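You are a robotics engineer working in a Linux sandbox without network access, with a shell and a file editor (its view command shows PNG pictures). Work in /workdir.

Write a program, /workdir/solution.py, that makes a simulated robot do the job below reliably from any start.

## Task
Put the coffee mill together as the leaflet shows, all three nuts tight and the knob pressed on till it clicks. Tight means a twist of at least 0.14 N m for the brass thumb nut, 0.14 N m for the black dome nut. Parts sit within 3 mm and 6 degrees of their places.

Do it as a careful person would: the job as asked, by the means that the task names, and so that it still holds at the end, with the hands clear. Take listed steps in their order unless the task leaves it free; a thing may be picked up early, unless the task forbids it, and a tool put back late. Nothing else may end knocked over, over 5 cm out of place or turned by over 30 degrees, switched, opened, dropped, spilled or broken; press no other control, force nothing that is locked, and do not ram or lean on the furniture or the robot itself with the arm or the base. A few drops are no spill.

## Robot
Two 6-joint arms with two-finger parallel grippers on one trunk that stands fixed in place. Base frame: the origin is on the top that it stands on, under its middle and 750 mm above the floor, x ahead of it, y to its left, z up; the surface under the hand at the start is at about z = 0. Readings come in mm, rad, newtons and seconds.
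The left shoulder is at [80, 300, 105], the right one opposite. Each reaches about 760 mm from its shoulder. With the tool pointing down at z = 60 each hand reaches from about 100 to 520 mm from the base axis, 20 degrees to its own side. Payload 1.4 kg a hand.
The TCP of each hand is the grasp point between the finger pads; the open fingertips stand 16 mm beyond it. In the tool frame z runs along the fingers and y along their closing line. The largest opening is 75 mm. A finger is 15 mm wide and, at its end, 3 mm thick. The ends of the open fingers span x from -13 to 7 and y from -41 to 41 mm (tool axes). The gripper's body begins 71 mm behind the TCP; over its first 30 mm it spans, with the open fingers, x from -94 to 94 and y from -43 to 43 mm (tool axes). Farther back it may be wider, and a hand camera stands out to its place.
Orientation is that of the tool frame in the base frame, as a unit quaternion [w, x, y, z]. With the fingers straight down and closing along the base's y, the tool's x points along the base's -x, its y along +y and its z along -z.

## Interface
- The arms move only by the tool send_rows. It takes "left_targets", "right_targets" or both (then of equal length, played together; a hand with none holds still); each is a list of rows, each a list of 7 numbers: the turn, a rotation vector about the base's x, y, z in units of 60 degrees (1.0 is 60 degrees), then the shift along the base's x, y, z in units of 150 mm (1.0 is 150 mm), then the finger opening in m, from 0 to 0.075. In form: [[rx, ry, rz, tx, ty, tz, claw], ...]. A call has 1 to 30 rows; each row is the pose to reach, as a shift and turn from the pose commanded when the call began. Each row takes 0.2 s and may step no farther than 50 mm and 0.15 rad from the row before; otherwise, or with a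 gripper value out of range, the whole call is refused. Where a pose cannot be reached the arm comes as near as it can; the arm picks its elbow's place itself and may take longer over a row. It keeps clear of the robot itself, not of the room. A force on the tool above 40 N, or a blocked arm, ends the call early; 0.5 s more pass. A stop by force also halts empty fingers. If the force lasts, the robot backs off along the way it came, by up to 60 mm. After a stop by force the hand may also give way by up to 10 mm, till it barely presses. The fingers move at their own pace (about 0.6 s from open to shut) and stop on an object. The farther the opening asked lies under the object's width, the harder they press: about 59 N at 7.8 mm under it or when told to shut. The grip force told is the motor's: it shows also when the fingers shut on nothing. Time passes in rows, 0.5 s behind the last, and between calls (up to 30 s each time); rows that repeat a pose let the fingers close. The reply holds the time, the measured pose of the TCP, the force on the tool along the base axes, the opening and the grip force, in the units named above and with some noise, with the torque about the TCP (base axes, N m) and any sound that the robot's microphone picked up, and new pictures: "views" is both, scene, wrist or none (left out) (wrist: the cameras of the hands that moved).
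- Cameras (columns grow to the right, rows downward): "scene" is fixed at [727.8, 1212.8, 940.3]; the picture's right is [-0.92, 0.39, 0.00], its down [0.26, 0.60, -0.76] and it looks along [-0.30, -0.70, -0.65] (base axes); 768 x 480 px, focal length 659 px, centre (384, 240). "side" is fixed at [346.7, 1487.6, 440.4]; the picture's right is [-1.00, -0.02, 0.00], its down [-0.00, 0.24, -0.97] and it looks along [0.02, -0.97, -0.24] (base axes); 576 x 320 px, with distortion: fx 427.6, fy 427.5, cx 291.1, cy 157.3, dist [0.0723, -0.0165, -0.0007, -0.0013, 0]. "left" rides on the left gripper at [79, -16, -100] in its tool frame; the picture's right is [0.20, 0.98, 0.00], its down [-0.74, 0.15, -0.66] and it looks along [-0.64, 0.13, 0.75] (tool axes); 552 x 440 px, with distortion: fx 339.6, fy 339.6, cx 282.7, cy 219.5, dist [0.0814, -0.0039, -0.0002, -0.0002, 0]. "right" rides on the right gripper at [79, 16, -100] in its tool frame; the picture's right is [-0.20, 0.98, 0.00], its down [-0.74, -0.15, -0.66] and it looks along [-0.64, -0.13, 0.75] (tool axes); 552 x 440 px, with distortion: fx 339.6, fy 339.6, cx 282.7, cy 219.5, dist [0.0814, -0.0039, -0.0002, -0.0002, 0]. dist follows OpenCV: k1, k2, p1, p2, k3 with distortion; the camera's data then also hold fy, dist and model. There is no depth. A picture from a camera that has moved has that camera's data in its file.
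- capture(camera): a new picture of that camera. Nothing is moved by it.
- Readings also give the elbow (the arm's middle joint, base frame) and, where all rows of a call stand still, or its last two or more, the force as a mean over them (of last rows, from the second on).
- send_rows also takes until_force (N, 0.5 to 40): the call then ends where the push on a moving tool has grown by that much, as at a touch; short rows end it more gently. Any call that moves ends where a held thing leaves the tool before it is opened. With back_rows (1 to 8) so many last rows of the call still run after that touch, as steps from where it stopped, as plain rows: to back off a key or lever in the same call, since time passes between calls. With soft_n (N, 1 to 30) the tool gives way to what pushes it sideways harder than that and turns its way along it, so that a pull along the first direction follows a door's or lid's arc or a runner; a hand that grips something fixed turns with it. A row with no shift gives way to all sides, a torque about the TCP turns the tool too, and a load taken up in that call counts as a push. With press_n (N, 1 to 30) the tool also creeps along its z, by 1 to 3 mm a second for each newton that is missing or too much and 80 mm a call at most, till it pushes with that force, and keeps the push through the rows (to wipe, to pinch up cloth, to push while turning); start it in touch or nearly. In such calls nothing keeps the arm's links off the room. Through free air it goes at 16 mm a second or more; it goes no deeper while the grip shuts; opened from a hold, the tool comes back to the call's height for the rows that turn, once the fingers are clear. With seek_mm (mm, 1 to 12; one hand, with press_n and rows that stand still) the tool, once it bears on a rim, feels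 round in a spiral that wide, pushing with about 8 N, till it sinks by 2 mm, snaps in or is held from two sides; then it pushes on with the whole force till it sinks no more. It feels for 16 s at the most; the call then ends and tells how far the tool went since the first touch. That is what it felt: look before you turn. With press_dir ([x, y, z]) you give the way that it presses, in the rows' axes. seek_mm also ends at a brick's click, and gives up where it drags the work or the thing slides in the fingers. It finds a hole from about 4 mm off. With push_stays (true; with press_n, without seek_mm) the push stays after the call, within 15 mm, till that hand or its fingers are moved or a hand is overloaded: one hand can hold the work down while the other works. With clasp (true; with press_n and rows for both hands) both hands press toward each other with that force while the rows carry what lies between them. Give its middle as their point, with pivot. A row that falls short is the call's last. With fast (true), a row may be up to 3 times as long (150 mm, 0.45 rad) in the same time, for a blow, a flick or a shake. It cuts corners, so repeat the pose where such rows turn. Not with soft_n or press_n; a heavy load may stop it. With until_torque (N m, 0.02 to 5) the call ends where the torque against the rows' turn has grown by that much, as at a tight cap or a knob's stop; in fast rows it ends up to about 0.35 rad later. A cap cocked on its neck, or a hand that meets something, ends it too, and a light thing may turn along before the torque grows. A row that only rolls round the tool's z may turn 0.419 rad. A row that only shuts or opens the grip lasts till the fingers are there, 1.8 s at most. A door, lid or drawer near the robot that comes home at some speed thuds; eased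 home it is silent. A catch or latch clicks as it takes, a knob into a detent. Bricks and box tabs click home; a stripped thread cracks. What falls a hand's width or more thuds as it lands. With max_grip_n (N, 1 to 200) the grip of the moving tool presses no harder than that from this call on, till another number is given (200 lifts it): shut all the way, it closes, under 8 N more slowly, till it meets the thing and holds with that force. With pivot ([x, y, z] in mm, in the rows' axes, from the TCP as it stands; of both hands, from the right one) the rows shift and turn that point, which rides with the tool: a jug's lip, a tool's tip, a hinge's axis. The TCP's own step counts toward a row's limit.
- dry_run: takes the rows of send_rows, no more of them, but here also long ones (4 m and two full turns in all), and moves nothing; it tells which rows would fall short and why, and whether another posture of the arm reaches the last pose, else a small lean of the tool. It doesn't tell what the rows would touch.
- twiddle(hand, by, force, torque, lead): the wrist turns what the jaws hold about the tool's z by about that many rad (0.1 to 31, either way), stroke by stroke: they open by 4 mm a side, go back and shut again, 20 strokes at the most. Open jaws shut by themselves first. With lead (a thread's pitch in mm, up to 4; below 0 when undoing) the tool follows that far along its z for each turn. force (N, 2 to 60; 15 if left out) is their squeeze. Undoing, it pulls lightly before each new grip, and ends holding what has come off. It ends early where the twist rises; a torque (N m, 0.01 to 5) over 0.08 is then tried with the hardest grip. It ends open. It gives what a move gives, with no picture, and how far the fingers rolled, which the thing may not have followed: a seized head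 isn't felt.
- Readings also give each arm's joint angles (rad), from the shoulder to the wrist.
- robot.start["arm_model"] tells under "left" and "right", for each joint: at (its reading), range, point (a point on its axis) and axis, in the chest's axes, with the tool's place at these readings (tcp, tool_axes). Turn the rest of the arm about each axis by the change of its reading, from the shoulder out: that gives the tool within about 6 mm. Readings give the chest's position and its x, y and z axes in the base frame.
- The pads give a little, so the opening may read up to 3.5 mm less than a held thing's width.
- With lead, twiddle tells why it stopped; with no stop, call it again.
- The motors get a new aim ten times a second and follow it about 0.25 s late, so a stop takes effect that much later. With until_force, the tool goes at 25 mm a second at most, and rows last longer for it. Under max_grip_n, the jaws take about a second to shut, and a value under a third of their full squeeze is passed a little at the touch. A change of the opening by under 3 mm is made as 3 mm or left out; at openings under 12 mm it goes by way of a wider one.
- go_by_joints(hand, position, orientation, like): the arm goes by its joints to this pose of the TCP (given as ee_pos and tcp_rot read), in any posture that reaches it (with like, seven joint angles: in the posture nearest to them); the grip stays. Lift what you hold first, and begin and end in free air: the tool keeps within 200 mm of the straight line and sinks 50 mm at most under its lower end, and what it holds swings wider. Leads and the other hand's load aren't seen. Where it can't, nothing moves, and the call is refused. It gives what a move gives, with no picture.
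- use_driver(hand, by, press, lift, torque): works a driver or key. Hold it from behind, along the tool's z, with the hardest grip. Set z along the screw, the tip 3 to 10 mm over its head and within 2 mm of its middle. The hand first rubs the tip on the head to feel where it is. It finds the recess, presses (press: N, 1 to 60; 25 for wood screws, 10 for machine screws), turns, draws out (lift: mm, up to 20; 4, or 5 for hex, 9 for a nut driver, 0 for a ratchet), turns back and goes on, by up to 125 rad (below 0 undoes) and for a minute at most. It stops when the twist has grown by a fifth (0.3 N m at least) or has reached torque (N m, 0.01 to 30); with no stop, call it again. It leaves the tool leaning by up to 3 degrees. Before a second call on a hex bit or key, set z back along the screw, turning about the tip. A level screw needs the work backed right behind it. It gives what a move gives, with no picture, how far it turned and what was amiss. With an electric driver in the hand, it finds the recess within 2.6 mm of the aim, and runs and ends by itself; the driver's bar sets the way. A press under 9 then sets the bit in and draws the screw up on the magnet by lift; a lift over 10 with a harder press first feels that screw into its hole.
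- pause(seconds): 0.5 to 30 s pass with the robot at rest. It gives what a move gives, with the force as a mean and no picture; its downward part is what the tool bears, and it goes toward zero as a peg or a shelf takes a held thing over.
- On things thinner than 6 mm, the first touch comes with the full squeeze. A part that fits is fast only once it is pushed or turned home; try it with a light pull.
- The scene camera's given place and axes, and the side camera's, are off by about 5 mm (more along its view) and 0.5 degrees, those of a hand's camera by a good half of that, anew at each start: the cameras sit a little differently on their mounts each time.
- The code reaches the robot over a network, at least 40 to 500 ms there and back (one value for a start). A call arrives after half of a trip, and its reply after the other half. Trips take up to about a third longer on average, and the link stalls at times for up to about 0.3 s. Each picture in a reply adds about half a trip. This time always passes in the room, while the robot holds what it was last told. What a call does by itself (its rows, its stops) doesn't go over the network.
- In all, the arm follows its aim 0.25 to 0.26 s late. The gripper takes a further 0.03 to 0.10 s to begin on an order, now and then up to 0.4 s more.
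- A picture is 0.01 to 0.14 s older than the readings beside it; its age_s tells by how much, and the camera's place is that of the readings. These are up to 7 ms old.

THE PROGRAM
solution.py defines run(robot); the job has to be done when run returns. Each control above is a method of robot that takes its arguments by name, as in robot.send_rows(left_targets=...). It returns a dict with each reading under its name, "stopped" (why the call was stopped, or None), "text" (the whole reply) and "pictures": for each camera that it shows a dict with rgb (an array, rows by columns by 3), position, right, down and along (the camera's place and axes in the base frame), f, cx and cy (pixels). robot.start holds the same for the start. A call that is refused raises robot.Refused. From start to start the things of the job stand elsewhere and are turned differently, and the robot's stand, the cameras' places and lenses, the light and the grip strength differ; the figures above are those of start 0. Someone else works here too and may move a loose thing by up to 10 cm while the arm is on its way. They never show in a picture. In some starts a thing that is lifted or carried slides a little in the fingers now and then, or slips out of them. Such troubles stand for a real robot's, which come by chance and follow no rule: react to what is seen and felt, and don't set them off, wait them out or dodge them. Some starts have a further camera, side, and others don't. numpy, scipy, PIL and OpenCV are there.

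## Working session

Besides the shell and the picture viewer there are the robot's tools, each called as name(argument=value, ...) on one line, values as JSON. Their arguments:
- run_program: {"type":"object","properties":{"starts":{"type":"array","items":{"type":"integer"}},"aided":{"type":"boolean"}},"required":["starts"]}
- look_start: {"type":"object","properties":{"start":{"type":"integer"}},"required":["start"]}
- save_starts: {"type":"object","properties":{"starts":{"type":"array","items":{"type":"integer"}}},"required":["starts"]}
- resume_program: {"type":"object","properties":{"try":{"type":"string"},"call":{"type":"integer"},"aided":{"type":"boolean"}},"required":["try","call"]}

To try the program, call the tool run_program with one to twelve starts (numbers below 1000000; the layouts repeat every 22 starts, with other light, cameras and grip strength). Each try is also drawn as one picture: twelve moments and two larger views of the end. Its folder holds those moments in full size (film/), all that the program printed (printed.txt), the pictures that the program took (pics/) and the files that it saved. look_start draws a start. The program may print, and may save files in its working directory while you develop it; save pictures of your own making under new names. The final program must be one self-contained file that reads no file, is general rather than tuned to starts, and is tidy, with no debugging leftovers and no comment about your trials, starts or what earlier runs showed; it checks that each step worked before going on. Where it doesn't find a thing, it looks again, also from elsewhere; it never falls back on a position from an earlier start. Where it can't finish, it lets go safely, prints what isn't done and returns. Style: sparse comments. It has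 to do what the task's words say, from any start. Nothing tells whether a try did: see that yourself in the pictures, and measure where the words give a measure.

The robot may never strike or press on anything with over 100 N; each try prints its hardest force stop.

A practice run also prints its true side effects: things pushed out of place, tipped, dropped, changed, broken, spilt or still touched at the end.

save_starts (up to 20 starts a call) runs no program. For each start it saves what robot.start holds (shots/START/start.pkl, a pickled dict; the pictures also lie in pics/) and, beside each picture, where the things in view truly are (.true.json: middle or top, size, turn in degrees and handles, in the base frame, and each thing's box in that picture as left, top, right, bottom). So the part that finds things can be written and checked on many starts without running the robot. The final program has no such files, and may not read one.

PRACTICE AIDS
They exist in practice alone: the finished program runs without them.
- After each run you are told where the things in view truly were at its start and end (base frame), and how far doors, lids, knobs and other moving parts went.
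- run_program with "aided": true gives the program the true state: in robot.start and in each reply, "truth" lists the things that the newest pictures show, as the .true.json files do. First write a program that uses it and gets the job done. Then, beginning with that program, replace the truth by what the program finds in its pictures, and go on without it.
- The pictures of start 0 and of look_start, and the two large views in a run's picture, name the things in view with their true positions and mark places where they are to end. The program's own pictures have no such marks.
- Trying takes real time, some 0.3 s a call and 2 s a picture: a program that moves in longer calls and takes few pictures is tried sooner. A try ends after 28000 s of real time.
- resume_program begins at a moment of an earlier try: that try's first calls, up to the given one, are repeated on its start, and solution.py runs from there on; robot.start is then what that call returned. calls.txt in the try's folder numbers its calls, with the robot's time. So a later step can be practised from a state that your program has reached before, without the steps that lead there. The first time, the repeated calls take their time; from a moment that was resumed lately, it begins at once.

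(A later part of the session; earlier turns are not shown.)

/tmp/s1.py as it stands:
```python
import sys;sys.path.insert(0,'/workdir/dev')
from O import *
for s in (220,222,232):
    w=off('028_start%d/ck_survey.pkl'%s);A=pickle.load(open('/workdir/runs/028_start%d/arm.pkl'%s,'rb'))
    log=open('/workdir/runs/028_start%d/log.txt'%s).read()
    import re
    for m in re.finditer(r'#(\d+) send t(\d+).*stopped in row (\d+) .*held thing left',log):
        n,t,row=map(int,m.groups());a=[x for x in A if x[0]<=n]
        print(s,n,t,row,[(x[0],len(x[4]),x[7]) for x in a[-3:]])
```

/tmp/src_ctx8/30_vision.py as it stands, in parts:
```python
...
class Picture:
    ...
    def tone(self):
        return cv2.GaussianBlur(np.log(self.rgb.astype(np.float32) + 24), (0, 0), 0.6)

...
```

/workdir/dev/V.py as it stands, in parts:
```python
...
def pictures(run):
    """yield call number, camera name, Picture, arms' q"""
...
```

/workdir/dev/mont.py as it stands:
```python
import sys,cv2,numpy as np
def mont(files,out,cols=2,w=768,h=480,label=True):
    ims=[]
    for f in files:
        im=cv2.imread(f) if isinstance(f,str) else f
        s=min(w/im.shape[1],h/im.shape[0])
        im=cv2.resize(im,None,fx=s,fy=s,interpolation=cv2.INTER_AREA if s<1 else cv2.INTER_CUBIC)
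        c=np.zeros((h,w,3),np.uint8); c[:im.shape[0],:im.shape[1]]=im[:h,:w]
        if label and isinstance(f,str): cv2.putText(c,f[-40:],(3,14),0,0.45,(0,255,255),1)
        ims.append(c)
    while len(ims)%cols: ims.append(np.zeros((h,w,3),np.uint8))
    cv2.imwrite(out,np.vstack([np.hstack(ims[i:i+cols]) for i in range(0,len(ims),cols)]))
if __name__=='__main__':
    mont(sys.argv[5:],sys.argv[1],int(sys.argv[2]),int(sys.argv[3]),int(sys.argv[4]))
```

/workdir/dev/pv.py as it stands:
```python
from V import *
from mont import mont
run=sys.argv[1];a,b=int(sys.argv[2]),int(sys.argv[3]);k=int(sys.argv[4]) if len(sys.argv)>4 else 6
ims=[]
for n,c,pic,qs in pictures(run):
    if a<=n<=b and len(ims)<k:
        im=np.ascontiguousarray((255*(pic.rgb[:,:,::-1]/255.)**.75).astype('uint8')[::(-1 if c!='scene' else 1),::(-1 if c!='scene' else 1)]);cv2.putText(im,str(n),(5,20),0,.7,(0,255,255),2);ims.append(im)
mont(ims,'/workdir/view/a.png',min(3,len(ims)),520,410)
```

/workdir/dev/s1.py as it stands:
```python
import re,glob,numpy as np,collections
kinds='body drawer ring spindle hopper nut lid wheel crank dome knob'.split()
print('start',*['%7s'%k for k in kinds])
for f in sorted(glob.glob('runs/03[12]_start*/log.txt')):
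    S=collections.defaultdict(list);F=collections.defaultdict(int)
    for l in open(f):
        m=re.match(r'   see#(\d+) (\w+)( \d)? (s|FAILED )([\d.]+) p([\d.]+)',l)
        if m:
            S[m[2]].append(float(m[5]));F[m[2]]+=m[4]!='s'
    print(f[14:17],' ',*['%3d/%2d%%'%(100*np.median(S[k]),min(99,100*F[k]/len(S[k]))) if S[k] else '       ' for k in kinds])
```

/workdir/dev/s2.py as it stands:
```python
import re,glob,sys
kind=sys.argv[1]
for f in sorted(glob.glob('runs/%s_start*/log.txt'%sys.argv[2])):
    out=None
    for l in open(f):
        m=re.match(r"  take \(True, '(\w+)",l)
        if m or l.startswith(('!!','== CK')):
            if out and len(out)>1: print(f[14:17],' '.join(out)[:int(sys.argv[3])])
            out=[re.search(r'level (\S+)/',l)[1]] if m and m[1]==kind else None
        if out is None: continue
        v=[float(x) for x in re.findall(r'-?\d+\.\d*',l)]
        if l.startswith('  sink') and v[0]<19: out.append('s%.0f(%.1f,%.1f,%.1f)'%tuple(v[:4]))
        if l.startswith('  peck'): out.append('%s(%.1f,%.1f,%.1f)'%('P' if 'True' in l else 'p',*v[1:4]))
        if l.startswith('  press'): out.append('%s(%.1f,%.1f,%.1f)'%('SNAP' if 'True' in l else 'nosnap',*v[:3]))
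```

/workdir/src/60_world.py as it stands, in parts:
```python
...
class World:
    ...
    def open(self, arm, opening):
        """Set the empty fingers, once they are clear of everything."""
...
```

```bash
cd /workdir; awk '/== CK nut 1/{f=1} f' runs/032_start290/log.txt | grep -vE "^  #.* w [0-9.]+ [0-9.]+ *$" | cut -c1-130 | head -100
```

```text
== CK nut 1 call 294 t 709.3 real 1364
  to_seat nut 2 left w22 lean6 q[0.69 0.56 1.5  0.97 0.01 0.16]
   see#299 knob s0.78 p1.00 inn [-1.1  1.2  1.5 -1.4  0.1  0.1] 
   see#299 nut 2 s0.72 p1.00 inn [ 0.8  0.6 -0.2 -0.1 -0.   1.4] 
   see#301 nut 2 s0.66 p1.00 inn [-0.1 -0.3  0.1 -0.1  0.1  2.7] 
   see#303 nut 2 s0.65 p1.00 inn [ 0.6 -0.5  0.  -0.2  0.   2.2] 
   see#309 nut 2 s0.72 p0.74 inn [ 0.1  0.1 -0.4 -2.   1.1 -0. ] 
   truth nut 2 [360.0, 540.0, 49.0] -50.0 1 [41.0, 56.0] est-true [ 3.4 15.1 -0. ] yaw -0.5 tilt 1.0
  take (True, 'nut 2', 20.7, 'level 4.1/4.5', 'call', 309, 't', 727.5, None)
   see#311 nut 2 s0.66 p0.74 inn [ 0.   0.1 -0.3 -0.4  1.2 -1.2] 
   see#311 body s0.64 p0.61 inn [ 0.4  0.6  0.3  0.  -0.1  0. ] 
   see#311 hopper s0.65 p0.37 inn [-0.2 -1.4  0.2 -0.3  0.4 -0.7] 
   see#311 drawer FAILED 0.48 p0.46 [ 3.   1.2 -3.3  1.3 -0.3  0.7]
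   see#311 spindle s0.57 p0.17 inn [ 0.1  0.1  0.5 -0.1  0.3  0.9] 
   see#313 nut 2 s0.66 p0.75 inn [ 0.1  0.1 -0.3 -0.7  0.7 -2.2] 
   see#313 body s0.64 p0.59 inn [ 0.1  0.5 -0.4 -0.  -0.2  0.2] 
   see#313 hopper s0.63 p0.38 inn [-0.4 -1.  -0.1 -0.4  0.2 -0.5] 
   see#313 drawer FAILED 0.54 p0.46 [ 1.2  0.7 -1.5  0.2  0.9  0.6]
   see#313 spindle s0.64 p0.13 inn [ 0.1  0.1 -0.  -0.2  0.2  1. ] 
  sink 8.0 [ 0.7  0.5 11.8  0.1 -0.3  0.1] F[ 0.2 -0.3  4.6]
   see#316 nut 2 s0.68 p0.74 inn [-0.2  0.  -0.1 -0.1  1.3 -1.3] 
   see#316 body s0.65 p0.59 inn [ 0.2  0.9 -0.2  0.  -0.3  0.3] 
   see#316 hopper s0.64 p0.37 inn [-0.2 -0.7 -0.1 -0.5  0.  -0.4] 
   see#316 drawer FAILED 0.53 p0.46 [ 1.6  1.  -1.6  0.3  0.8  0.7]
  peck (12.5, False, array([-1.3, -1.4, 12.9,  0.1, -0.2,  0.1]))
   see#325 nut 2 s0.67 p0.75 inn [-0.   0.1 -0.2 -0.5  0.7 -2.1] 
   see#325 body s0.63 p0.58 inn [ 0.5  0.   0.1  0.  -0.1  0. ] 
   see#325 hopper s0.62 p0.38 inn [ 0.  -1.1  0.3 -0.3  0.1 -0.6] 
   see#325 drawer FAILED 0.53 p0.46 [ 0.6  0.4 -0.8  0.5  1.3  0.5]
  sink 8.0 [ 0.7  0.4 11.9  0.2 -0.1 -0.1] F[0.7 0.7 4.3]
   see#327 nut 2 s0.70 p0.73 inn [-0.2  0.   0.  -0.4  0.6 -1.3] 
   see#327 body s0.63 p0.59 inn [ 0.6 -0.1  0.  -0.1 -0.2  0. ] 
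   see#327 hopper s0.62 p0.38 inn [-0.  -1.1  0.  -0.2  0.1 -0.5] 
   see#327 drawer FAILED 0.52 p0.46 [ 2.1  0.8 -2.3  0.3  0.6  0.4]
  peck (12.5, False, array([-0.2,  0.8, 10.8,  0.5, -0.5,  0.1]))
   see#336 nut 2 s0.70 p0.73 inn [-0.2  0.1 -0.  -0.   0.8 -0.4] 
   see#336 body s0.62 p0.61 inn [-0.   1.2  0.2  0.1 -0.2  0.3] 
   see#336 hopper s0.62 p0.38 inn [-0.6 -0.5  0.6 -0.4  0.1 -0.3] 
   see#336 drawer FAILED 0.56 p0.46 [ 1.6  1.1 -1.6  0.2  0.7  0.7]
   see#336 spindle s0.55 p0.14 inn [ 0.2  0.1  0.4 -0.1  0.4  8.9] 
  sink 8.0 [ 1.2  0.6 12.7  0.4 -0.5  0.9] F[ 0.9 -0.1  5.6]
   see#338 nut 2 s0.72 p0.73 inn [-0.1  0.1 -0.  -0.3  0.8 -0.7] 
   see#338 body s0.66 p0.59 inn [-0.3  0.3 -0.2 -0.  -0.2  0.1] 
   see#338 hopper s0.64 p0.37 inn [-0.3 -0.9 -0.3 -0.4 -0.  -0.5] 
   see#338 drawer s0.58 p0.36 inn [-1.2  0.2  0.8 -1.1  1.7  0.3] MOVED
  peck (12.5, True, array([ 0.4,  0.4, 10.2,  0.5, -0.6,  0.7]))
  sink 2.2 [ 0.4  0.3  9.7  0.7 -0.5  0.7] F[-1.6 -0.7  8.2]
  sink -2.7 [ 0.5  0.5  8.6  1.1 -0.9  0.7] F[-2.5 -0.8 10.2]
  sink 21.0 [ 0.1 -0.2 20.2  0.2 -0.   1. ] F[-1.2 -0.3 -1.8]
   see#344 nut 2 s0.69 p0.74 inn [-0.5 -0.3  0.4 -0.1  1.4 -1.2] 
   see#344 body s0.65 p0.60 inn [ 0.5  0.2 -0.1 -0.  -0.2  0.1] 
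   see#344 hopper s0.62 p0.38 inn [-0.1 -0.9  0.2 -0.3  0.2 -0.4] 
   see#344 drawer FAILED 0.54 p0.36 [ 2.4  0.3 -1.9  1.2 -0.7  0.3]
   see#344 spindle s0.58 p0.16 inn [ 0.   0.  -0.1 -0.1  0.1  5.1] 
   see#346 nut 2 s0.69 p0.73 inn [-0.1  0.  -0.  -0.2  0.7 -1.2] 
   see#346 body s0.65 p0.59 inn [ 0.4  0.6  0.1  0.  -0.2  0.2] 
   see#346 hopper s0.61 p0.38 inn [ 0.1 -0.8  0.2 -0.5 -0.1 -0.5] 
   see#346 drawer FAILED 0.53 p0.36 [ 3.1  0.7 -2.5  1.2 -1.   0.3]
   see#346 spindle s0.56 p0.14 inn [ 0.   0.   0.  -0.1  0.1 -0.9] 
  sink 8.0 [ 0.1  0.2 11.2  0.   0.  -0. ] F[1.6 0.1 3.8]
   see#351 nut 2 s0.69 p0.74 inn [-0.3  0.   0.1  0.2  1.5 -1.1] 
   see#351 body s0.64 p0.58 inn [-0.2  0.  -0.2 -0.1 -0.2  0.1] 
   see#351 hopper s0.63 p0.37 inn [-0.1 -0.8 -0.3 -0.3 -0.1 -0.4] 
   see#351 drawer FAILED 0.53 p0.36 [ 2.8  0.6 -2.7  1.4 -0.9  0.2]
  peck (12.5, True, array([ 0.5, -0.4, 10.5,  0.4, -0.6, -0.2]))
  sink 2.2 [ 0.5  0.  10.   0.6 -0.5 -0.1] F[-0.9 -0.3  8.2]
  sink -2.7 [ 0.2  0.1  9.1  0.8 -0.6 -0.1] F[-1.7  0.4 10.1]
  sink 21.0 [ 0.4  0.1 20.7  0.   0.2 -0.1] F[-1.1 -1.  -1.6]
!! TROUBLE Stuck('the nut 2 does not go in') call 358 work advance advance fit_nut insert
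   see#361 nut 2 s0.71 p0.73 inn [ 0.3  0.4 -0.7 -0.6  0.5 -1.2] 
   see#361 knob s0.78 p1.00 inn [-0.7  0.7  0.8  0.3  0.  -0.1] 
   see#367 knob s0.76 p1.00 inn [-0.6  0.9  0.2  0.1 -0.  -0. ] 
   see#367 nut 2 s0.68 p1.00 inn [ 0.8  0.4 -0.3 -0.1 -0.1  2.3] 
   truth nut 2 [361.0, 542.0, 8.0] -51.0 0 [0.0, 15.0] est-true [ 3.1 14.2 -0.7] yaw -1.1 tilt 0.0
  put ('nut 2', array([ 1.5,  0.5, -0. ,  0. , -0. , -0.1]), None)
  to_seat nut 2 left w22 lean6 q[ 0.66  0.57  1.49  0.99 -0.04 -0.34]
   see#374 knob s0.78 p0.25 inn [-0.1  1.  -0.9 -0.1  0.   0. ] 
   see#374 nut 2 s0.73 p1.00 inn [ 0.8 -0.3 -0.6 -0.1 -0.   1.7] 
   see#376 nut 2 s0.61 p1.00 inn [ 0.4 -0.1 -0.1  0.1 -0.   2.9] 
   see#378 nut 2 s0.62 p1.00 inn [-0.3  0.7 -0.4 -0.1  0.1  2.4] 
   see#384 nut 2 s0.69 p0.69 inn [-0.2  0.2 -0.5  0.3  1.7 -2. ] 
   truth nut 2 [361.0, 541.0, 50.0] -52.0 0 [42.0, 57.0] est-true [ 3.3 14.7 -0.1] yaw -1.5 tilt 0.5
  take (True, 'nut 2', 19.5, 'level 3.9/4.5', 'call', 384, 't', 837.0, None)
   see#386 nut 2 s0.64 p0.70 inn [-0.5  0.1  0.3  0.2  1.1 -1.3] 
   see#386 body s0.66 p0.60 inn [ 0.4 -0.2  0.7  0.  -0.2  0.1] 
   see#386 hopper s0.58 p0.36 inn [-0.7 -0.8 -0.2 -0.3  0.8 -0.1] 
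   see#386 drawer FAILED 0.53 p0.36 [ 2.8  0.5 -2.4  1.4 -1.   0.1]
   see#386 spindle s0.59 p0.17 inn [ 0.   0.   0.  -0.   0.   6.4] 
   see#388 nut 2 s0.68 p0.70 inn [-0.5  0.1  0.2  0.6  1.1 -1.2] 
   see#388 body s0.66 p0.59 inn [ 0.2  0.4  0.2  0.1 -0.2  0.1] 
   see#388 hopper s0.60 p0.36 inn [-0.4 -0.9  0.5 -0.   0.1 -0.4] 
   see#388 drawer FAILED 0.54 p0.36 [ 2.6  0.5 -2.1  1.3 -1.   0.2]
  sink 8.0 [ 1.  -0.3 12.1  0.1 -0.7 -0.1] F[ 0.  -0.1  5. ]
   see#390 nut 2 s0.68 p0.70 inn [-0.3 -0.   0.2  0.1  0.8 -1.6] 
   see#390 body s0.67 p0.59 inn [-0.1  0.8 -0.2  0.  -0.2  0.3] 
   see#390 hopper s0.63 p0.36 inn [-0.2 -0.5  0.1 -0.4 -0.2 -0.4] 
   see#390 drawer s0.57 p0.45 inn [ 2.6  0.7 -2.2  1.1 -0.9  0.3] 
  peck (12.5, False, array([ 0.3,  1.2, 11.7,  0.2, -0.9, -0.1]))
   see#399 nut 2 s0.65 p0.70 inn [-0.2 -0.1  0.1 -0.2  0.4 -0.4] 
   see#399 body s0.64 p0.59 inn [-0.1  0.7 -0.1  0.1 -0.1  0.3] 
```

```bash
cd /workdir; python dev/s2.py nut 032 420; echo; python dev/s2.py dome 032 500; echo;  python dev/s2.py knob 032 500
```

```text
287 6.6 s8(1.6,0.6,13.2) P(0.7,0.2,8.7) s2(0.8,0.5,6.7)
287 3.7 s8(0.0,2.5,11.9) P(0.3,0.1,8.7) s2(0.5,-0.2,6.1)
288 4.2 s8(0.8,0.3,8.7) s2(0.7,0.0,6.8)
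288 4.8 s8(0.9,-0.5,7.6) s2(1.0,-0.2,6.6)
289 5.2 s8(1.0,-0.4,8.7) s2(0.8,-0.5,6.1)
289 4.3 s8(1.1,-0.2,9.3) s2(0.7,-0.5,6.2)
290 4.1 s8(0.2,0.3,8.1) s2(-0.1,0.5,5.9)
290 4.1 s8(0.7,0.5,11.8) p(-1.3,-1.4,12.9) s8(0.7,0.4,11.9) p(-0.2,0.8,10.8) s8(1.2,0.6,12.7) P(0.4,0.4,10.2) s2(0.4,0.3,9.7) s-3(0.5,0.5,8.6) s8(0.1,0.2,11.2) P(0.5,-0.4,10.5) s2(0.5,0.0,10.0) s-3(0.2,0.1,9.1)
290 3.9 s8(1.0,-0.3,12.1) p(0.3,1.2,11.7) s8(1.5,0.8,12.6) p(-1.7,-0.6,12.1) s8(1.3,-0.2,12.4) p(1.0,1.0,10.9) s8(2.5,1.0,12.5) p(0.0,1.7,11.8) s8(1.6,-0.1,12.4) p(-0.0,2.0,12.0) s8(1.1,0.2,11.9) p(-1.3,-1.0,12.1) s8(0.9,-0.2,12.2) p(-1.3,-0.7,12.4) s8(0.9,-0.3,11.9) p(0.2,0.8,11.5) s8(2.3,0.3,12.6) p(-3.1,0.6,12.1) s8(1.1,-0.1,11.9) p(0.7,0.5,12.1)
290 3.8 s8(0.8,0.5,12.6) p(0.3,0.1,11.3) s8(0.6,0.6,12.2) p(-0.1,0.7,11.4) s8(0.4,1.1,12.8) p(-0.4,-1.8,12.4) s8(0.2,0.4,12.2) p(-0.0,-2.9,12.6) s8(0.7,-0.5,12.7) p(2.9,1.3,12.8) s8(0.8,0.1,11.7) p(-1.7,-1.8,12.8) s8(0.6,0.2,11.5) p(-0.8,-1.8,12.6) s8(-0.1,0.6,11.7) p(-2.0,-0.5,12.7) s8(-2.4,-1.9,12.8) p(1.9,-1.2,13.0) s8(1.7,0.3,13.1) p(-1.5,1.6,12.8)
290 4.9 s8(0.5,-0.0,11.0) P(-0.3,0.5,10.2) s2(-0.2,0.3,10.0) s-3(0.3,0.0,9.0) s8(-0.2,0.2,11.2) p(0.1,-0.4,11.6) s8(0.0,-0.2,11.7) p(0.3,-0.5,12.0) s8(0.7,-0.4,13.8) P(-0.1,0.2,10.4) s2(0.2,-0.1,10.0) s-3(0.0,0.3,8.6)
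290 3.8 s8(0.1,0.5,11.5) p(0.5,-0.0,11.9) s8(-0.1,0.2,12.3) p(-0.1,0.1,12.3) s8(0.2,0.0,12.0) P(-0.2,-0.1,10.6) s2(-0.3,-0.2,10.4) s-3(-0.0,-0.1,9.1) s8(-0.3,-0.0,11.2) p(-0.7,0.2,12.8) s8(-0.2,-0.2,12.3) p(-0.0,-0.4,11.8) s8(-0.9,-0.1,11.6) p(-0.5,0.3,12.5) s8(-0.0,-0.3,12.1) p(-1.5,-0.7,13.7) s8(-0.1,-0.5,12.0) p(-0.0,-0.5,11.0)
290 3.8 s8(0.7,0.2,11.6) p(-2.8,0.3,13.3) s8(-0.1,0.3,11.1) p(0.5,-0.3,13.1) s8(1.0,0.2,13.5) P(0.0,-0.1,10.4) s2(0.4,-0.2,9.8) s-3(0.4,-0.3,8.7) s8(0.6,0.5,11.2) P(0.2,0.0,10.6) s2(0.6,0.3,9.7) s-3(1.7,0.3,8.7)
293 4.6 s8(0.4,-0.0,9.5) s2(0.5,0.4,6.2)
293 4.3 s8(0.1,0.4,8.0) s2(0.4,0.3,5.8)
295 3.5 s8(-0.1,0.9,11.6) p(-0.3,-0.1,13.2) s8(0.1,0.7,12.7) p(-0.6,-1.2,12.8) s8(0.6,0.6,12.6) p(0.9,0.3,12.8) s8(1.9,1.7,12.8) p(2.3,-1.0,12.8) s8(1.4,1.7,12.5) p(-1.1,0.4,12.6) s8(0.8,1.4,12.5) p(-0.3,-0.2,12.6) s8(1.0,0.2,12.5) p(-0.3,0.6,12.5) s8(-0.6,1.2,12.3) P(-1.1,1.4,9.9) s2(-0.8,1.0,6.5)
295 5.9 s8(0.9,-0.5,12.7) P(1.4,-1.1,8.3) s2(1.4,-0.7,6.7)
297 3.9 s8(0.8,0.3,8.6) s2(0.8,1.0,6.4)
297 3.5 s8(-0.2,0.6,7.5) s2(0.4,0.7,6.0)
303 5.0 s8(1.0,-0.1,12.2) P(0.7,-0.2,10.0) s2(0.2,0.4,6.9)
303 3.9 s8(-0.5,0.1,7.1) s2(-0.1,0.2,5.2)
305 3.7 s8(0.1,0.7,7.9) s2(0.4,0.8,6.4)
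305 2.4 s8(1.1,0.6,11.8) P(1.3,-0.3,6.3) s2(1.3,-0.6,6.0)
307 5.0 s8(-0.3,-0.1,7.1) s2(-0.0,-0.2,6.9)
307 5.5 s8(-0.1,-0.9,7.1) s2(-0.2,0.3,7.2)

287 3.2 s9(0.5,-0.1,10.2) s3(0.2,-1.2,7.8)
288 7.8 s9(0.0,-4.3,13.3) p(0.8,-1.1,13.4) s9(0.9,-2.4,13.3) p(0.1,0.4,13.7) s9(0.4,-1.8,13.3) p(0.2,1.2,13.6) s9(-0.5,-0.9,13.5) p(-0.1,0.8,13.5) s9(-0.4,-0.4,13.3) p(0.6,-1.4,13.5) s9(0.3,-1.3,13.3) p(-0.4,0.6,13.6) s9(-0.6,-0.2,13.5) p(0.7,-0.9,13.2) s9(0.8,-1.0,13.3) p(-0.8,0.7,13.3) s9(-1.1,-0.3,13.2) p(0.7,-1.3,13.5) s9(0.6,-1.3,13.5) p(-1.6,-0.5,13.1)
288 5.3 s9(3.4,-3.4,13.1) p(1.9,-1.6,13.6) s9(4.5,-2.8,13.5) P(1.5,1.6,7.2) s3(3.6,0.1,6.5)
289 3.1 s9(0.2,-1.2,13.0) p(0.7,1.7,13.0) s9(0.9,0.3,12.6) p(0.1,-1.3,13.1) s9(1.8,-1.2,13.3) p(0.6,0.1,13.0) s9(0.4,-0.8,13.1) p(-1.4,-1.0,12.7) s9(-0.0,-0.5,12.9) p(-0.3,1.6,12.9) s9(0.6,0.0,12.7) p(0.2,1.4,12.6) s9(0.7,-0.2,12.7) p(0.2,-1.1,12.7) s9(0.0,-0.0,12.9) p(-0.7,1.2,12.7) s9(0.3,0.3,12.6) p(0.5,1.9,12.7) s9(0.1,0.7,12.5) p(-1.6,-1.1,12.7)
289 3.3 s9(1.1,-1.6,12.7) p(-0.3,0.1,13.1) s9(1.2,-0.3,13.0) p(0.5,0.9,13.1) s9(1.3,-0.5,13.2) p(-1.8,-0.4,12.9) s9(1.4,-1.1,12.6) p(2.3,0.2,13.0) s9(2.5,-0.1,12.8) P(1.4,-2.7,10.7) s3(1.7,-2.3,6.2)
293 2.4 s9(0.3,-2.2,7.1) s3(0.4,-1.9,6.3)
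295 2.9 s9(-0.1,0.5,11.5) s3(-1.5,0.4,6.5)
297 3.5 s9(-0.2,-0.5,7.4) s3(-0.1,-0.5,6.4)
303 2.5 s9(0.6,-0.7,9.4) s3(0.2,0.2,6.4)
305 2.1 s9(-0.1,0.3,8.5) s3(-0.6,0.5,6.2)
307 2.1 s9(-0.3,0.8,7.6) s3(0.0,0.2,6.6)

287 21.0 s11(-0.2,-1.1,11.2) s6(-0.2,-0.5,6.2) SNAP(-1.4,-0.6,1.8)
288 19.5 s11(0.6,-0.1,9.1) s6(0.4,0.1,3.7) SNAP(2.0,-2.0,1.0)
289 21.7 s11(0.7,-0.3,11.5) s6(0.7,-0.3,5.7) SNAP(1.9,-1.3,1.9)
293 21.1 s11(-0.3,0.3,11.7) s6(0.2,-0.2,6.0) SNAP(-0.5,1.2,1.0)
295 22.1 s11(0.9,-0.4,17.4) p(-0.8,0.0,15.9) s11(1.6,0.4,14.8) p(1.6,0.7,16.1) s11(1.0,0.1,14.7) p(-0.9,-2.1,15.5) s11(0.7,0.4,14.2) p(-1.4,-0.7,15.5)
295 19.2 s11(0.3,0.4,16.1) p(-1.7,0.3,16.2) s11(0.4,0.7,15.1) p(-0.7,-1.4,15.5) s11(0.9,0.5,14.9) p(-1.5,-0.4,15.4) s11(0.3,0.4,14.6) p(-1.4,0.9,15.8) s11(-0.2,1.6,15.1)
295 22.4 s11(1.5,-1.4,18.0) P(-1.0,2.1,11.2) s6(-0.5,2.2,5.0)
295 24.5 s11(2.0,-0.5,17.3) p(-0.2,-1.1,16.0) s11(0.8,0.6,15.2) P(-0.3,0.4,11.5) s6(-0.3,1.2,5.9)
295 22.7 s11(1.9,-0.7,17.8) P(-1.1,1.6,11.0) s6(-0.6,2.1,5.0)
297 22.1 s11(-0.2,-0.3,11.2) s6(0.1,-0.2,5.6) SNAP(1.6,-2.7,2.1)
303 21.5 s11(0.6,-0.5,17.3) P(0.3,0.2,11.3) s6(0.6,-0.4,6.7) SNAP(-1.2,-0.7,0.7)
305 21.5 s11(-0.9,0.1,12.6) s6(2.9,0.8,12.2) s1(7.4,1.8,11.9) s11(-0.2,0.8,10.8) s6(2.1,0.8,10.8) nosnap(12.5,9.5,6.6)
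305 23.1 s11(0.2,0.0,11.7) s6(2.6,0.4,11.5)
305 21.7 s11(1.3,0.8,12.1) s6(2.7,1.6,12.1) s1(6.7,2.9,11.6) s11(-0.5,0.2,13.0) s6(2.6,1.6,10.2)
305 22.5 s11(0.2,0.9,13.3) s6(3.8,1.7,13.1) s1(5.9,2.1,12.6) s11(0.6,0.6,12.0) s6(3.4,1.3,11.6) nosnap(9.9,2.9,8.0)
307 21.4 s11(0.7,2.1,17.9) p(0.2,-0.5,15.6) s11(0.9,0.2,15.9) P(-1.4,0.2,13.5) s6(-0.9,0.8,7.5) SNAP(-1.9,1.1,0.5)
```

```bash
cd /workdir; python dev/s1.py; grep -E "^== CK|^!! TROUBLE" runs/032_start292/log.txt | cut -c1-170; grep -vE "^  #.* w [0-9.]+ [0-9.]+ *$" runs/032_start292/log.txt | awk '/== CK survey/{f=1} f' | cut -c1-130 | head -70
```

```text
start    body  drawer    ring spindle  hopper     nut     lid   wheel   crank    dome    knob
266    74/ 0%  78/ 4%  79/ 0%  64/ 0%  16/69%  76/ 0%  77/ 0%  74/ 0%  57/ 0%  75/ 0%  78/ 0%
267    70/ 4%  67/ 8%  76/ 0%  51/23%  68/13%  66/ 1%  76/ 4%  50/12%  57/36%  74/ 0%  63/22%
269    70/ 0%  73/ 0%  76/ 0%  52/24%  66/ 7%  66/ 1%  73/ 0%  52/ 7%  73/ 7%  65/ 0%  78/ 0%
270    71/ 5%  69/ 0%  74/ 0%  53/16%  67/ 0%  64/ 0%  76/ 0%  52/ 0%  80/ 0%  83/ 0%  70/ 0%
272    71/ 2%  61/35%  78/ 0%  49/35%  70/10%  70/ 0%  76/ 5%  45/21%  74/33%  72/11%  83/ 0%
273    75/ 1%  66/ 1%  78/ 0%  61/ 0%  72/ 0%  69/ 2%  79/ 0%  55/ 0%  71/ 0%  71/ 0%  83/ 0%
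276    74/ 4%  71/ 9%  73/ 0%  52/16%  66/10%  66/ 0%  74/ 5%  49/ 0%  83/11%  79/ 0%  77/ 0%
278    75/ 0%  71/ 0%  77/ 6%  56/ 9%  71/ 0%  66/ 9%  80/ 2%  50/ 2%  80/16%  73/ 0%  80/ 0%
281    75/ 0%  70/ 0%  77/ 0%  55/19%  71/ 4%  67/ 0%  72/ 2%  48/12%  66/43%  75/ 0%  75/30%
283    73/ 2%  66/ 9%  79/ 0%  56/15%  71/10%  63/16%  74/ 5%  51/ 3%  77/20%  77/ 0%  73/ 0%
285    74/ 0%  68/11%  73/ 0%  61/ 3%  72/ 0%  69/ 0%  84/ 0%          64/ 0%  78/ 0%  54/99%
286    73/ 0%  66/ 4%  77/ 0%  52/36%  68/ 0%  64/ 2%  75/ 0%  54/ 0%  75/ 6%  79/ 0%  79/ 0%
287    73/ 1%  67/ 0%  74/ 6%  52/23%  67/ 0%  65/ 0%  75/ 0%  50/ 3%  77/ 0%  69/10%  79/ 0%
288    76/ 0%  73/ 0%  80/ 0%  55/ 6%  71/ 1%  67/ 0%  76/ 0%  46/ 1%  68/ 2%  74/ 0%  81/ 0%
289    68/ 4%  66/ 0%  70/ 0%  46/45%  64/15%  67/ 2%  72/ 1%  46/ 2%  52/46%  68/ 3%  78/ 0%
290    65/ 0%  54/80%  74/ 0%  57/ 3%  61/ 3%  66/ 0%  86/ 0%          75/ 0%  84/33%  78/ 0%
292    53/64%  57/41%  64/ 0%  53/ 0%  64/ 0%  60/33%  81/ 0%  64/ 0%  63/ 0%  90/ 0%  71/ 0%
293    72/ 3%  70/ 0%  71/ 0%  51/21%  66/ 0%  64/ 0%  72/ 2%  48/ 3%  78/ 0%  74/ 5%  80/ 0%
295    68/ 3%  64/ 0%  73/ 0%  51/20%  69/ 0%  74/ 4%  79/ 1%  51/ 3%  82/ 4%  62/14%  73/ 1%
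296    71/21%  71/10%  75/ 0%  62/23%  71/ 5%  70/ 0%  85/ 0%  52/ 0%  75/ 0%          77/ 0%
297    73/ 3%  68/ 0%  76/ 0%  49/34%  69/ 0%  67/ 2%  76/ 0%  48/ 5%  76/ 3%  74/ 0%  86/ 0%
303    75/ 3%  71/ 3%  73/ 0%  54/23%  66/ 0%  66/ 0%  73/ 0%  48/ 3%  77/ 0%  76/ 0%  76/ 0%
305    67/ 2%  69/ 3%  72/ 0%  50/31%  66/12%  65/ 1%  75/ 3%  50/ 3%  82/ 0%  67/46%  75/22%
307    80/ 0%  70/ 5%  80/ 0%  56/11%  72/ 2%  67/ 0%  81/ 0%  49/ 3%  81/17%  78/ 0%  82/ 0%
== CK survey call 131 t 521.4 real 936
== CK body call 151 t 578.2 real 994
!! TROUBLE Stuck('the body is not where it was') call 174 work advance advance fit_drawer insert lower watch
!! TROUBLE Stuck('not found: body') call 258 work advance advance find_lost
== CK drawer call 262 t 882.8 real 1300
!! TROUBLE Stuck('the drawer cannot be pushed in') call 309 work advance advance fit_drawer pushing
!! TROUBLE Stuck('not found: drawer') call 393 work advance advance find_lost
!! TROUBLE Stuck('not found: drawer') call 480 work advance advance find_lost
!! TROUBLE Stuck('not found: drawer') call 568 work advance advance find_lost
!! TROUBLE Stuck('not found: drawer') call 651 work advance advance find_lost
!! TROUBLE Stuck('not found: drawer') call 740 work advance advance find_lost
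== CK survey call 131 t 521.4 real 936
  choose_site (True, '172/67/163', '360/-50/-45')
   see#134 body s0.66 p0.47 inn [-0.8 -1.9  0.1  0.  -0.  -0.3] 
   see#136 body s0.64 p0.50 inn [ 0.4  0.8 -0.6 -0.   0.   0.1] 
   see#138 body s0.71 p0.53 inn [-0.3  0.  -0.4  0.   0.1  0. ] 
   see#142 body s0.66 p0.53 inn [ 0.  -0.   0.1  0.1 -0.   0.4] 
   truth body [129.0, 464.0, 88.0] 164.0 0 [41.0, 135.0] est-true [-2.4 -2.2  0.8] yaw 163.5 tilt 0.4
  take (True, 'body', 29.8, 'level 65.3/64.0', 'call', 142, 't', 550.4, None)
   see#145 body s0.62 p0.53 inn [ 0.7 -0.5 -0.1 -0.3 -0.4 -0. ] 
   see#151 body s0.61 p0.46 inn [ 0.3  1.   1.4 -0.2 -0.5  0.2] 
   truth body [295.0, 30.0, 47.0] -45.0 0 [0.0, 93.0] est-true [-3.1 -5.4 -0.5] yaw -44.8 tilt 0.0
  put ('body', array([ 0.1, -0.3,  0. , -0. , -0. ,  0.2]), None)
== CK body call 151 t 578.2 real 994
  to_seat drawer left w8 lean12 q[0.49 0.28 1.8  0.89 0.19 0.76]
   see#156 drawer s0.69 p0.85 inn [ 0.7 -0.4  0.8 -0.8 -0.2 -0.1] 
   see#158 drawer s0.65 p0.83 inn [ 0.7  0.4 -0.1 -0.1 -0.1  0. ] 
   see#160 drawer s0.62 p0.78 inn [ 0.8 -1.1  0.1  0.3 -0.1  0.2] 
   see#166 drawer s0.64 p0.70 inn [-0.8 -0.1  0.6 -0.  -0.1 -0.1] 
   truth drawer [324.0, 479.0, 63.0] 71.0 1 [41.0, 85.0] est-true [-2.3 -5.  -0.4] yaw 70.8 tilt 0.7
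  take (True, 'drawer', 9.0, 'level 29.6/31.0', 'call', 166, 't', 599.5, None)
   see#169 drawer FAILED 0.30 p0.70 [-1.4 -1.  -3.8 -3.  -0.8  3.4]
   see#169 drawer FAILED 0.28 p0.70 [-2.1 -1.1 -3.3 -3.3 -0.7  4. ]
   see#170 drawer FAILED 0.26 p0.70 [ 1.3 -1.2 -2.2 -0.6 -1.7 -1.1]
   see#170 drawer FAILED 0.28 p0.70 [ 1.5 -1.1 -2.2 -0.7 -1.9 -1. ]
   see#172 drawer FAILED 0.32 p0.70 [ 1.2 -2.  -1.1 -1.3 -2.  -1.1]
   see#172 drawer FAILED 0.33 p0.70 [ 1.4 -2.1 -0.8 -1.5 -2.2 -1. ]
   see#172 body FAILED 0.51 p0.45 [ 0.7  0.8 -0.  -0.5 -0.1  0.6]
   see#172 body FAILED 0.52 p0.45 [ 0.8  0.8 -0.2 -0.5 -0.   0.6]
   see#172 spindle s0.57 p0.24 inn [ 2.   0.4  0.4  0.5 -0.9  1.9] 
   see#174 drawer FAILED 0.44 p0.70 [ 0.3 -1.4 -7.5 -2.5 -1.1 -0.6]
   see#174 drawer FAILED 0.31 p0.70 [ 1.1 -0.3 -3.7  0.2 -1.  -1. ]
   see#174 body FAILED 0.53 p0.44 [ 1.4  0.6 -0.2 -0.3 -0.7  0. ]
   see#174 body FAILED 0.53 p0.44 [ 1.5  0.4 -0.4 -0.2 -0.7  0.1]
   see#174 spindle s0.61 p0.24 inn [ 0.9 -0.1  0.5 -0.1  0.1 -0.8] 
   see#174 block s0.93 p0.17 inn [ 0.  -0.5  0.  -0.   0.   0.2] 
  lose ('LOST', 'body', array([292.,  25.,  47.]))
!! TROUBLE Stuck('the body is not where it was') call 174 work advance advance fit_drawer insert lower watch
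   see#177 drawer FAILED 0.42 p0.70 [-2.7 -0.7 -4.8 -2.3  0.3  1.4]
   see#177 drawer FAILED 0.33 p0.70 [ 0.9 -1.3 -2.  -1.  -1.2 -1. ]
   see#183 drawer s0.66 p0.83 inn [-1.7 -0.4  1.2 -0.5 -0.  -0.2] 
   truth drawer [324.0, 478.0, 21.0] 71.0 0 [0.0, 42.0] est-true [-1.7 -3.4 -0.2] yaw 70.5 tilt 0.0
  put ('drawer', array([-0.2,  0.9,  0. , -0. , -0. , -0.2]), None)
   see#187 block s0.72 p0.96 inn [-0.4  0.8  0.4  0.4 -0.7  0. ] MOVED
   see#187 spindle s0.47 p0.94 inn [-0.6  0.2 -0.5 -0.1  0.7  1.1] 
   see#187 easel s0.88 p0.30 inn [-4.2 -1.2  1.8  0.2 -0.2  0.2] 
  recognise ('body', np.float64(0.08), 187)
  inspect ('NOTHING', 'body', array([292.,  25.,  47.]), (array([-3., -5., -0.]), -45.0, 0), 187)
  follow_up (0, ['body'], 190, 'real 1104')
  inspect ('NOTHING', 'body', array([294.,  26.,  45.]), (array([-1., -4., -2.]), -45.0, 0), 193)
  follow_up (1, ['body'], 193, 'real 1116')
  follow_up (2, ['body'], 196, 'real 1129')
  follow_up (3, ['body'], 196, 'real 1130')
  inspect ('NOTHING', 'body', array([292.,  24.,  47.]), (array([-3., -6., -0.]), -45.0, 0), 199)
  follow_up (4, ['body'], 199, 'real 1139')
  inspect ('NOTHING', 'body', array([294.,  24.,  43.]), (array([-1., -6., -4.]), -45.0, 0), 201)
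  follow_up (5, ['body'], 201, 'real 1142')
  inspect ('NOTHING', 'body', array([293.,  28.,  45.]), (array([-2., -2., -2.]), -45.0, 0), 203)
  follow_up (6, ['body'], 203, 'real 1146')
  follow_up (7, ['body'], 205, 'real 1151')
  inspect ('NOTHING', 'body', array([291.,  28.,  45.]), (array([-4., -2., -2.]), -45.0, 0), 207)
  follow_up (8, ['body'], 207, 'real 1155')
  follow_up (9, ['body'], 209, 'real 1159')
  follow_up (10, ['body'], 212, 'real 1168')
  follow_up (11, ['body'], 215, 'real 1178')
  follow_up (12, ['body'], 217, 'real 1183')
  follow_up (13, ['body'], 219, 'real 1191')
  follow_up (14, ['body'], 222, 'real 1199')
  follow_up (15, ['body'], 224, 'real 1203')
  follow_up (16, ['body'], 226, 'real 1209')
  follow_up (17, ['body'], 228, 'real 1214')
```

```bash
cd /workdir/dev; python pv.py 032_start292 166 193 6; cat S.py V.py | head -80
```

```text
import glob as _g,pickle,time,sys,os
for _f in sorted(_g.glob('/workdir/src/*.py')): exec(compile(open(_f).read(),_f,'exec'))
np.set_printoptions(precision=2,suppress=True,linewidth=200)
from mont import mont
def draw(pic,items,zoom=2,crop=None,gamma=.7,flip=True,label=None):
    im=(255*(pic.rgb[:,:,::-1]/255.)**gamma).astype('uint8');pts=[]
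    for solid,T,*scr in items:
        o=Outline(pic,solid,T,scr[0] if scr else (),most=2000);pts.append(o.place(T)[0])
    P=np.vstack(pts) if pts else np.zeros((0,2))
    if crop is None: crop=(0,0,*pic.size)
    elif isinstance(crop,int):
        if not len(P): return np.zeros((50,50,3),'uint8')
        lo=np.maximum(P.min(0)-crop,0).astype(int);hi=(P.max(0)+crop).astype(int);crop=(*lo,*hi)
    im=im[crop[1]:crop[3],crop[0]:crop[2]]
    if zoom>20: zoom=zoom/max(im.shape[:2])
    im=cv2.resize(im,None,fx=zoom,fy=zoom,interpolation=cv2.INTER_CUBIC)
    for k,p in enumerate(pts):
        for u,v in (p-crop[:2]+.5)*zoom-.5: cv2.circle(im,(int(round(u)),int(round(v))),0,[(0,0,255),(0,255,0),(255,0,255),(0,255,255),(255,255,0)][k%5],-1)
    im=im[::-1,::-1].copy() if flip else im
    if label: cv2.putText(im,str(label),(3,14),0,.5,(0,255,255),1)
    return im
def rectify(pic,T,o,a,b,ra,rb,s=4,grid=10,gamma=.7):
    A,B=np.meshgrid(np.arange(ra[0],ra[1],1/s),np.arange(rb[1],rb[0],-1/s))
    uv=pic.project(apply(T,vec(*o)+A[...,None]*vec(*a)+B[...,None]*vec(*b))).astype(np.float32)
    im=cv2.remap((255*(pic.rgb[:,:,::-1]/255.)**gamma).astype('uint8'),uv,None,cv2.INTER_CUBIC)
    for x in range(int(np.ceil(ra[0]/grid))*grid,int(ra[1]),grid):
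        for y in range(int(np.ceil(rb[0]/grid))*grid,int(rb[1])+1,grid):
            cv2.drawMarker(im,(int((x-ra[0])*s),int((rb[1]-y)*s)),(0,0,255) if x and y else (0,255,0),0,3)
        if x%(2*grid)==0: cv2.putText(im,str(x),(int((x-ra[0])*s)-8,im.shape[0]-3),0,.33,(0,255,255))
    for y in range(int(np.ceil(rb[0]/grid))*grid,int(rb[1])+1,grid): cv2.putText(im,str(y),(0,int((rb[1]-y)*s)+3),0,.33,(0,255,255))
    return im
def coarse(pic,solid,T,cov,screens=(),reach=45,n=4,rolls=(0,)):
    c=apply(T,solid.middle);uv=pic.project(c);c0=[]
    for a in rolls:
        T1=turned(T,unit(c)*a,c);o=Outline(pic,solid,T1,screens,200)
        for s,d in peaks(o.slide(T1,reach,2),n):
            c0.append((s,turned(T1,np.cross(unit(c),pic.rays(uv+d)),np.zeros(3))))
    c0.sort(key=lambda x:-x[0])
    return max((Fit(pic,solid,T1,T1,cov,screens) for s,T1 in c0[:n]),key=lambda f:f.score)
def boot(pic,solid,T,screens=(),n=30,mm=9,deg=3,seed=0,reach=60):
    rng=np.random.default_rng(seed);c=apply(T,solid.middle);uv=pic.project(c);c0=[]
    for k in range(n):
        T1=turned(T,rng.normal(size=3)*deg*DEG*(k>0),c);T1=shifted(T1,unit(c)*rng.normal()*mm*(k>0));o=Outline(pic,solid,T1,screens,200)
        if len(o.P)<6: continue
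        for s,d in peaks(o.slide(T1,reach,3),2):
            c0.append((s,turned(T1,np.cross(unit(c),pic.rays(uv+d)),np.zeros(3))))
    c0.sort(key=lambda x:-x[0])
    return max((Fit(pic,solid,T1,T1,spread(8,5),screens,(6,4,2.5,1.5,1)) for s,T1 in c0[:6]),key=lambda f:f.score)
def dims_fit(make,D,free,views,cov,iters=4,widths=None,sd=2.):
    """views: dicts with pic,T,prior,screens. Refines D[free] and the poses together."""
    for it in range(iters):
        width=widths[it] if widths else max(1,3*.6**it)
        sol=make(D);E0=np.vstack([p.edges() for p in sol.pieces_for(D)]) if hasattr(sol,'pieces_for') else np.vstack([p.edges() for p in sol.pieces])
        row,t=sol.source;pts=lambda E:E[row,0]+(E[row,1]-E[row,0])*t[:,None]
        dP=np.stack([(pts(np.vstack([p.edges() for p in make({**D,k:D[k]+.01},True)]))-pts(E0))/.01 for k in free],2)
        n=len(free);Hh=np.eye(n)/sd**2;b=np.zeros(n);keep=[]
        for v in views:
            c=v.get('cov',cov);f=Fit(v['pic'],sol,v['T'],v['prior'],c,v.get('screens',()),(width*1.5,width));v['T']=f.T;v['score']=f.score;v['fit']=f
            if f.shown==0: continue
            o=f.outline;J,off,lk=o.equations(f.T,width);w=o.weight*lk/(lk+.15)/(12*(.4*width)**2)
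            K=np.einsum('ij,ijk->ik',J[:,:3],dP[o.index]);st=np.linalg.inv(c)
            A=np.linalg.inv(J.T@(J*w[:,None])+st);Bm=J.T@(K*w[:,None]);g=J.T@(w*off)+st@twist(f.T,v['prior'])
            Hh+=K.T@(K*w[:,None])-Bm.T@A@Bm;b+=K.T@(w*off)-Bm.T@A@g
        d=np.linalg.solve(Hh,b);s=np.sqrt(np.diag(np.linalg.inv(Hh)))
        for k,x in zip(free,d): D[k]+=x
    print(' '.join('%s=%.2f(%.2f)'%(k,D[k],x) for k,x in zip(free,s)));print('scores',np.array([v['score'] for v in views]))
    return make(D)
from O import *
import json,re,layouts
def pictures(run):
    """yield call number, camera name, Picture, arms' q"""
    d='/workdir/runs/'+run
    calls=[int(l.split()[0]) for l in open(d+'/calls.txt') if 'capture' in l]
    files=sorted(f for f in os.listdir(d+'/pics') if f.endswith('.png') and not f.startswith('000'))
    files.sort(key=lambda f:int(f.split('_')[0]))
    A=pickle.load(open(d+'/arm.pkl','rb'))
    for n,f in zip(calls,files):
        j=json.load(open(d+'/pics/'+f[:-3]+'json'));j['rgb']=cv2.imread(d+'/pics/'+f)[:,:,::-1]
        qs={a[1]:a[5] for a in A if a[0]<=n}
        yield n,f.split('_')[1][:-4],Picture(j),qs
```

View /workdir/view/a.png

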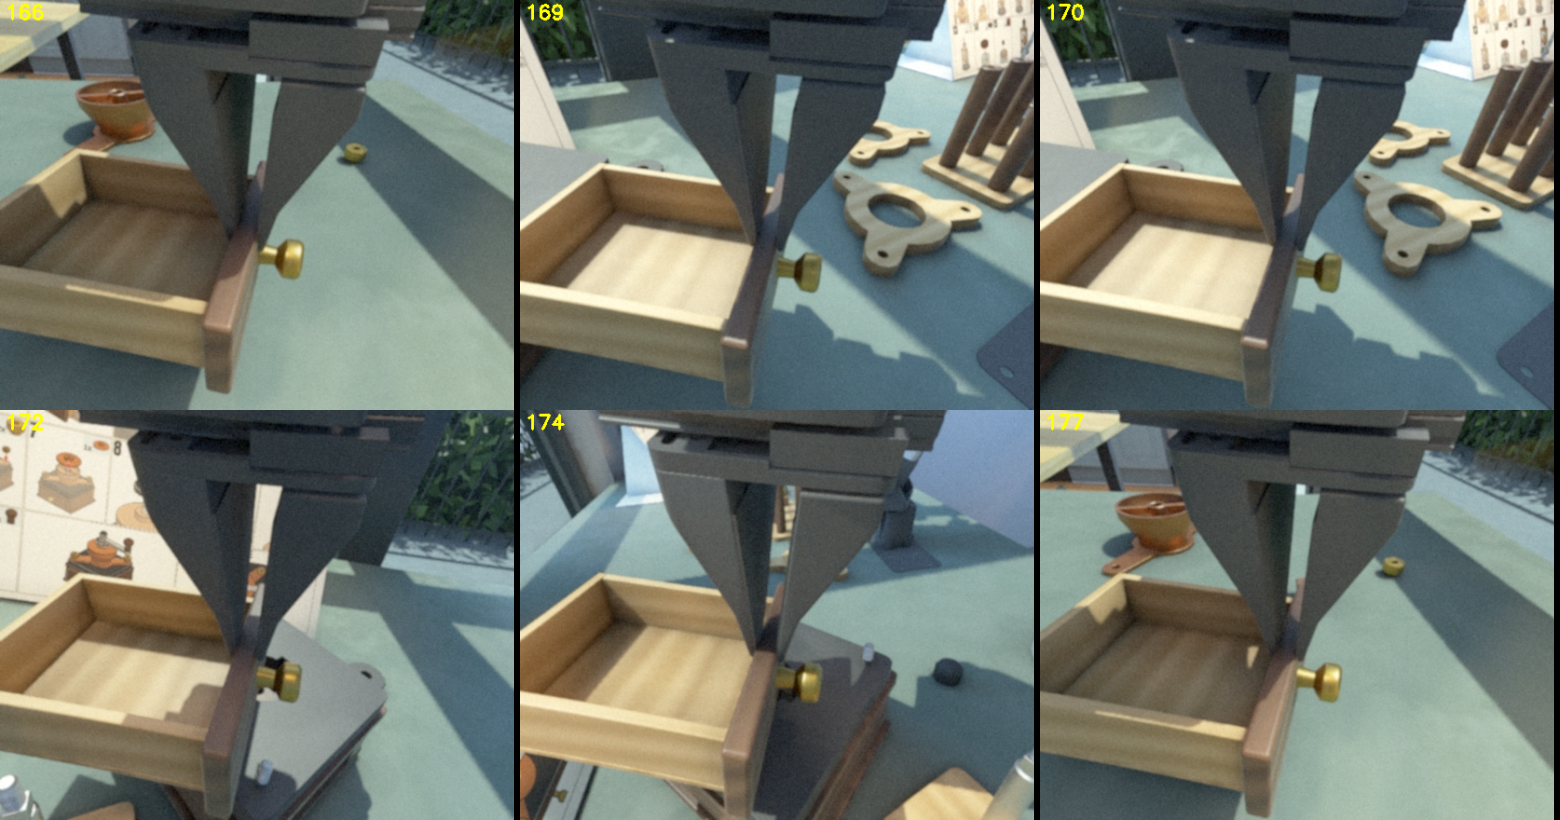

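```bash
cd /workdir/dev; cat > b1.py <<'E'
from V import *
import glob
def blur(pic):
    g=pic.tone.mean(2)
    def mag(a): return np.hypot(cv2.Sobel(a,-1,1,0,scale=1/8),cv2.Sobel(a,-1,0,1,scale=1/8))
    a,b=mag(g),mag(cv2.GaussianBlur(g,(0,0),1.5))
    k=(a>=cv2.dilate(a,np.ones((3,3))))&(b>np.percentile(b,90))
    R=np.percentile(a[k]/b[k],25),np.median(a[k]/b[k])
    return [1.5/np.sqrt(r*r-1) for r in R]+[np.percentile(a,20)*1000]
for d in sorted(glob.glob('/workdir/runs/03[12]_start*')):
    run=d.split('/')[-1];B={'left':[],'right':[]}
    sc=[float(m[1]) for l in open(d+'/log.txt') for m in [re.match(r'   see#\d+ body (?:s|FAILED )([\d.]+)',l)] if m]
    for n,c,pic,qs in pictures(run):
        if c in B and len(B[c])<12: B[c].append(blur(pic))
        if len(B['left'])>=12: break
    print(run,'%.2f'%np.median(sc),np.median(B['left'],0),np.std(B['left'],0),np.array(B['left'][0]))
E
python b1.py
```

```text
031_start266 0.74 [1.11 0.92 2.99] [0.05 0.01 0.34] [1.02 0.91 2.9 ]
031_start267 0.70 [1.18 1.03 2.61] [0.09 0.04 0.32] [1.15 1.03 2.79]
031_start269 0.70 [1.27 1.07 2.82] [0.07 0.02 0.22] [1.25 1.06 2.9 ]
031_start270 0.71 [1.24 1.08 2.47] [0.06 0.02 0.39] [1.23 1.08 2.76]
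031_start272 0.71 [1.12 1.03 2.58] [0.05 0.02 0.3 ] [1.12 1.04 2.97]
031_start273 0.75 [1.02 0.86 2.88] [0.07 0.03 0.4 ] [0.92 0.85 2.35]
031_start276 0.74 [1.16 1.02 3.97] [0.05 0.02 0.37] [1.14 1.01 3.72]
031_start278 0.75 [1.13 0.94 2.22] [0.04 0.01 0.2 ] [1.09 0.93 2.39]
031_start281 0.76 [1.2  0.99 2.74] [0.06 0.02 0.23] [1.07 0.94 2.56]
031_start283 0.73 [1.15 0.96 5.19] [0.08 0.03 0.87] [1.11 0.93 4.51]
031_start285 0.74 [1.09 0.93 4.11] [0.1  0.01 0.39] [1.09 0.93 3.7 ]
031_start286 0.73 [1.15 1.04 3.68] [0.05 0.02 0.47] [1.1  1.01 3.65]
032_start287 0.73 [1.16 1.01 2.54] [0.11 0.02 0.23] [1.2  1.01 2.73]
032_start288 0.76 [1.18 1.   1.85] [0.08 0.02 0.29] [1.08 1.   2.02]
032_start289 0.68 [1.34 1.13 2.7 ] [0.09 0.05 0.31] [1.28 1.12 2.92]
032_start290 0.65 [1.07 0.91 3.18] [0.06 0.02 0.26] [0.97 0.88 3.11]
032_start292 0.53 [1.4  1.26 5.58] [0.03 0.02 0.27] [1.4  1.28 5.61]
032_start293 0.72 [1.24 1.07 4.07] [0.07 0.02 0.38] [1.14 1.05 4.02]
032_start295 0.68 [1.2  1.09 5.79] [0.05 0.03 0.64] [1.2  1.13 5.19]
032_start296 0.71 [1.17 0.99 4.91] [0.07 0.02 0.87] [1.06 0.97 4.15]
032_start297 0.73 [1.12 1.01 1.82] [0.04 0.02 0.17] [1.06 0.96 1.94]
032_start303 0.75 [1.14 0.99 5.19] [0.06 0.02 0.57] [1.04 0.96 5.23]
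032_start305 0.67 [1.28 1.12 5.89] [0.05 0.02 0.49] [1.16 1.09 5.54]
032_start307 0.80 [1.09 0.94 2.58] [0.06 0.02 0.42] [0.97 0.91 2.54]
```

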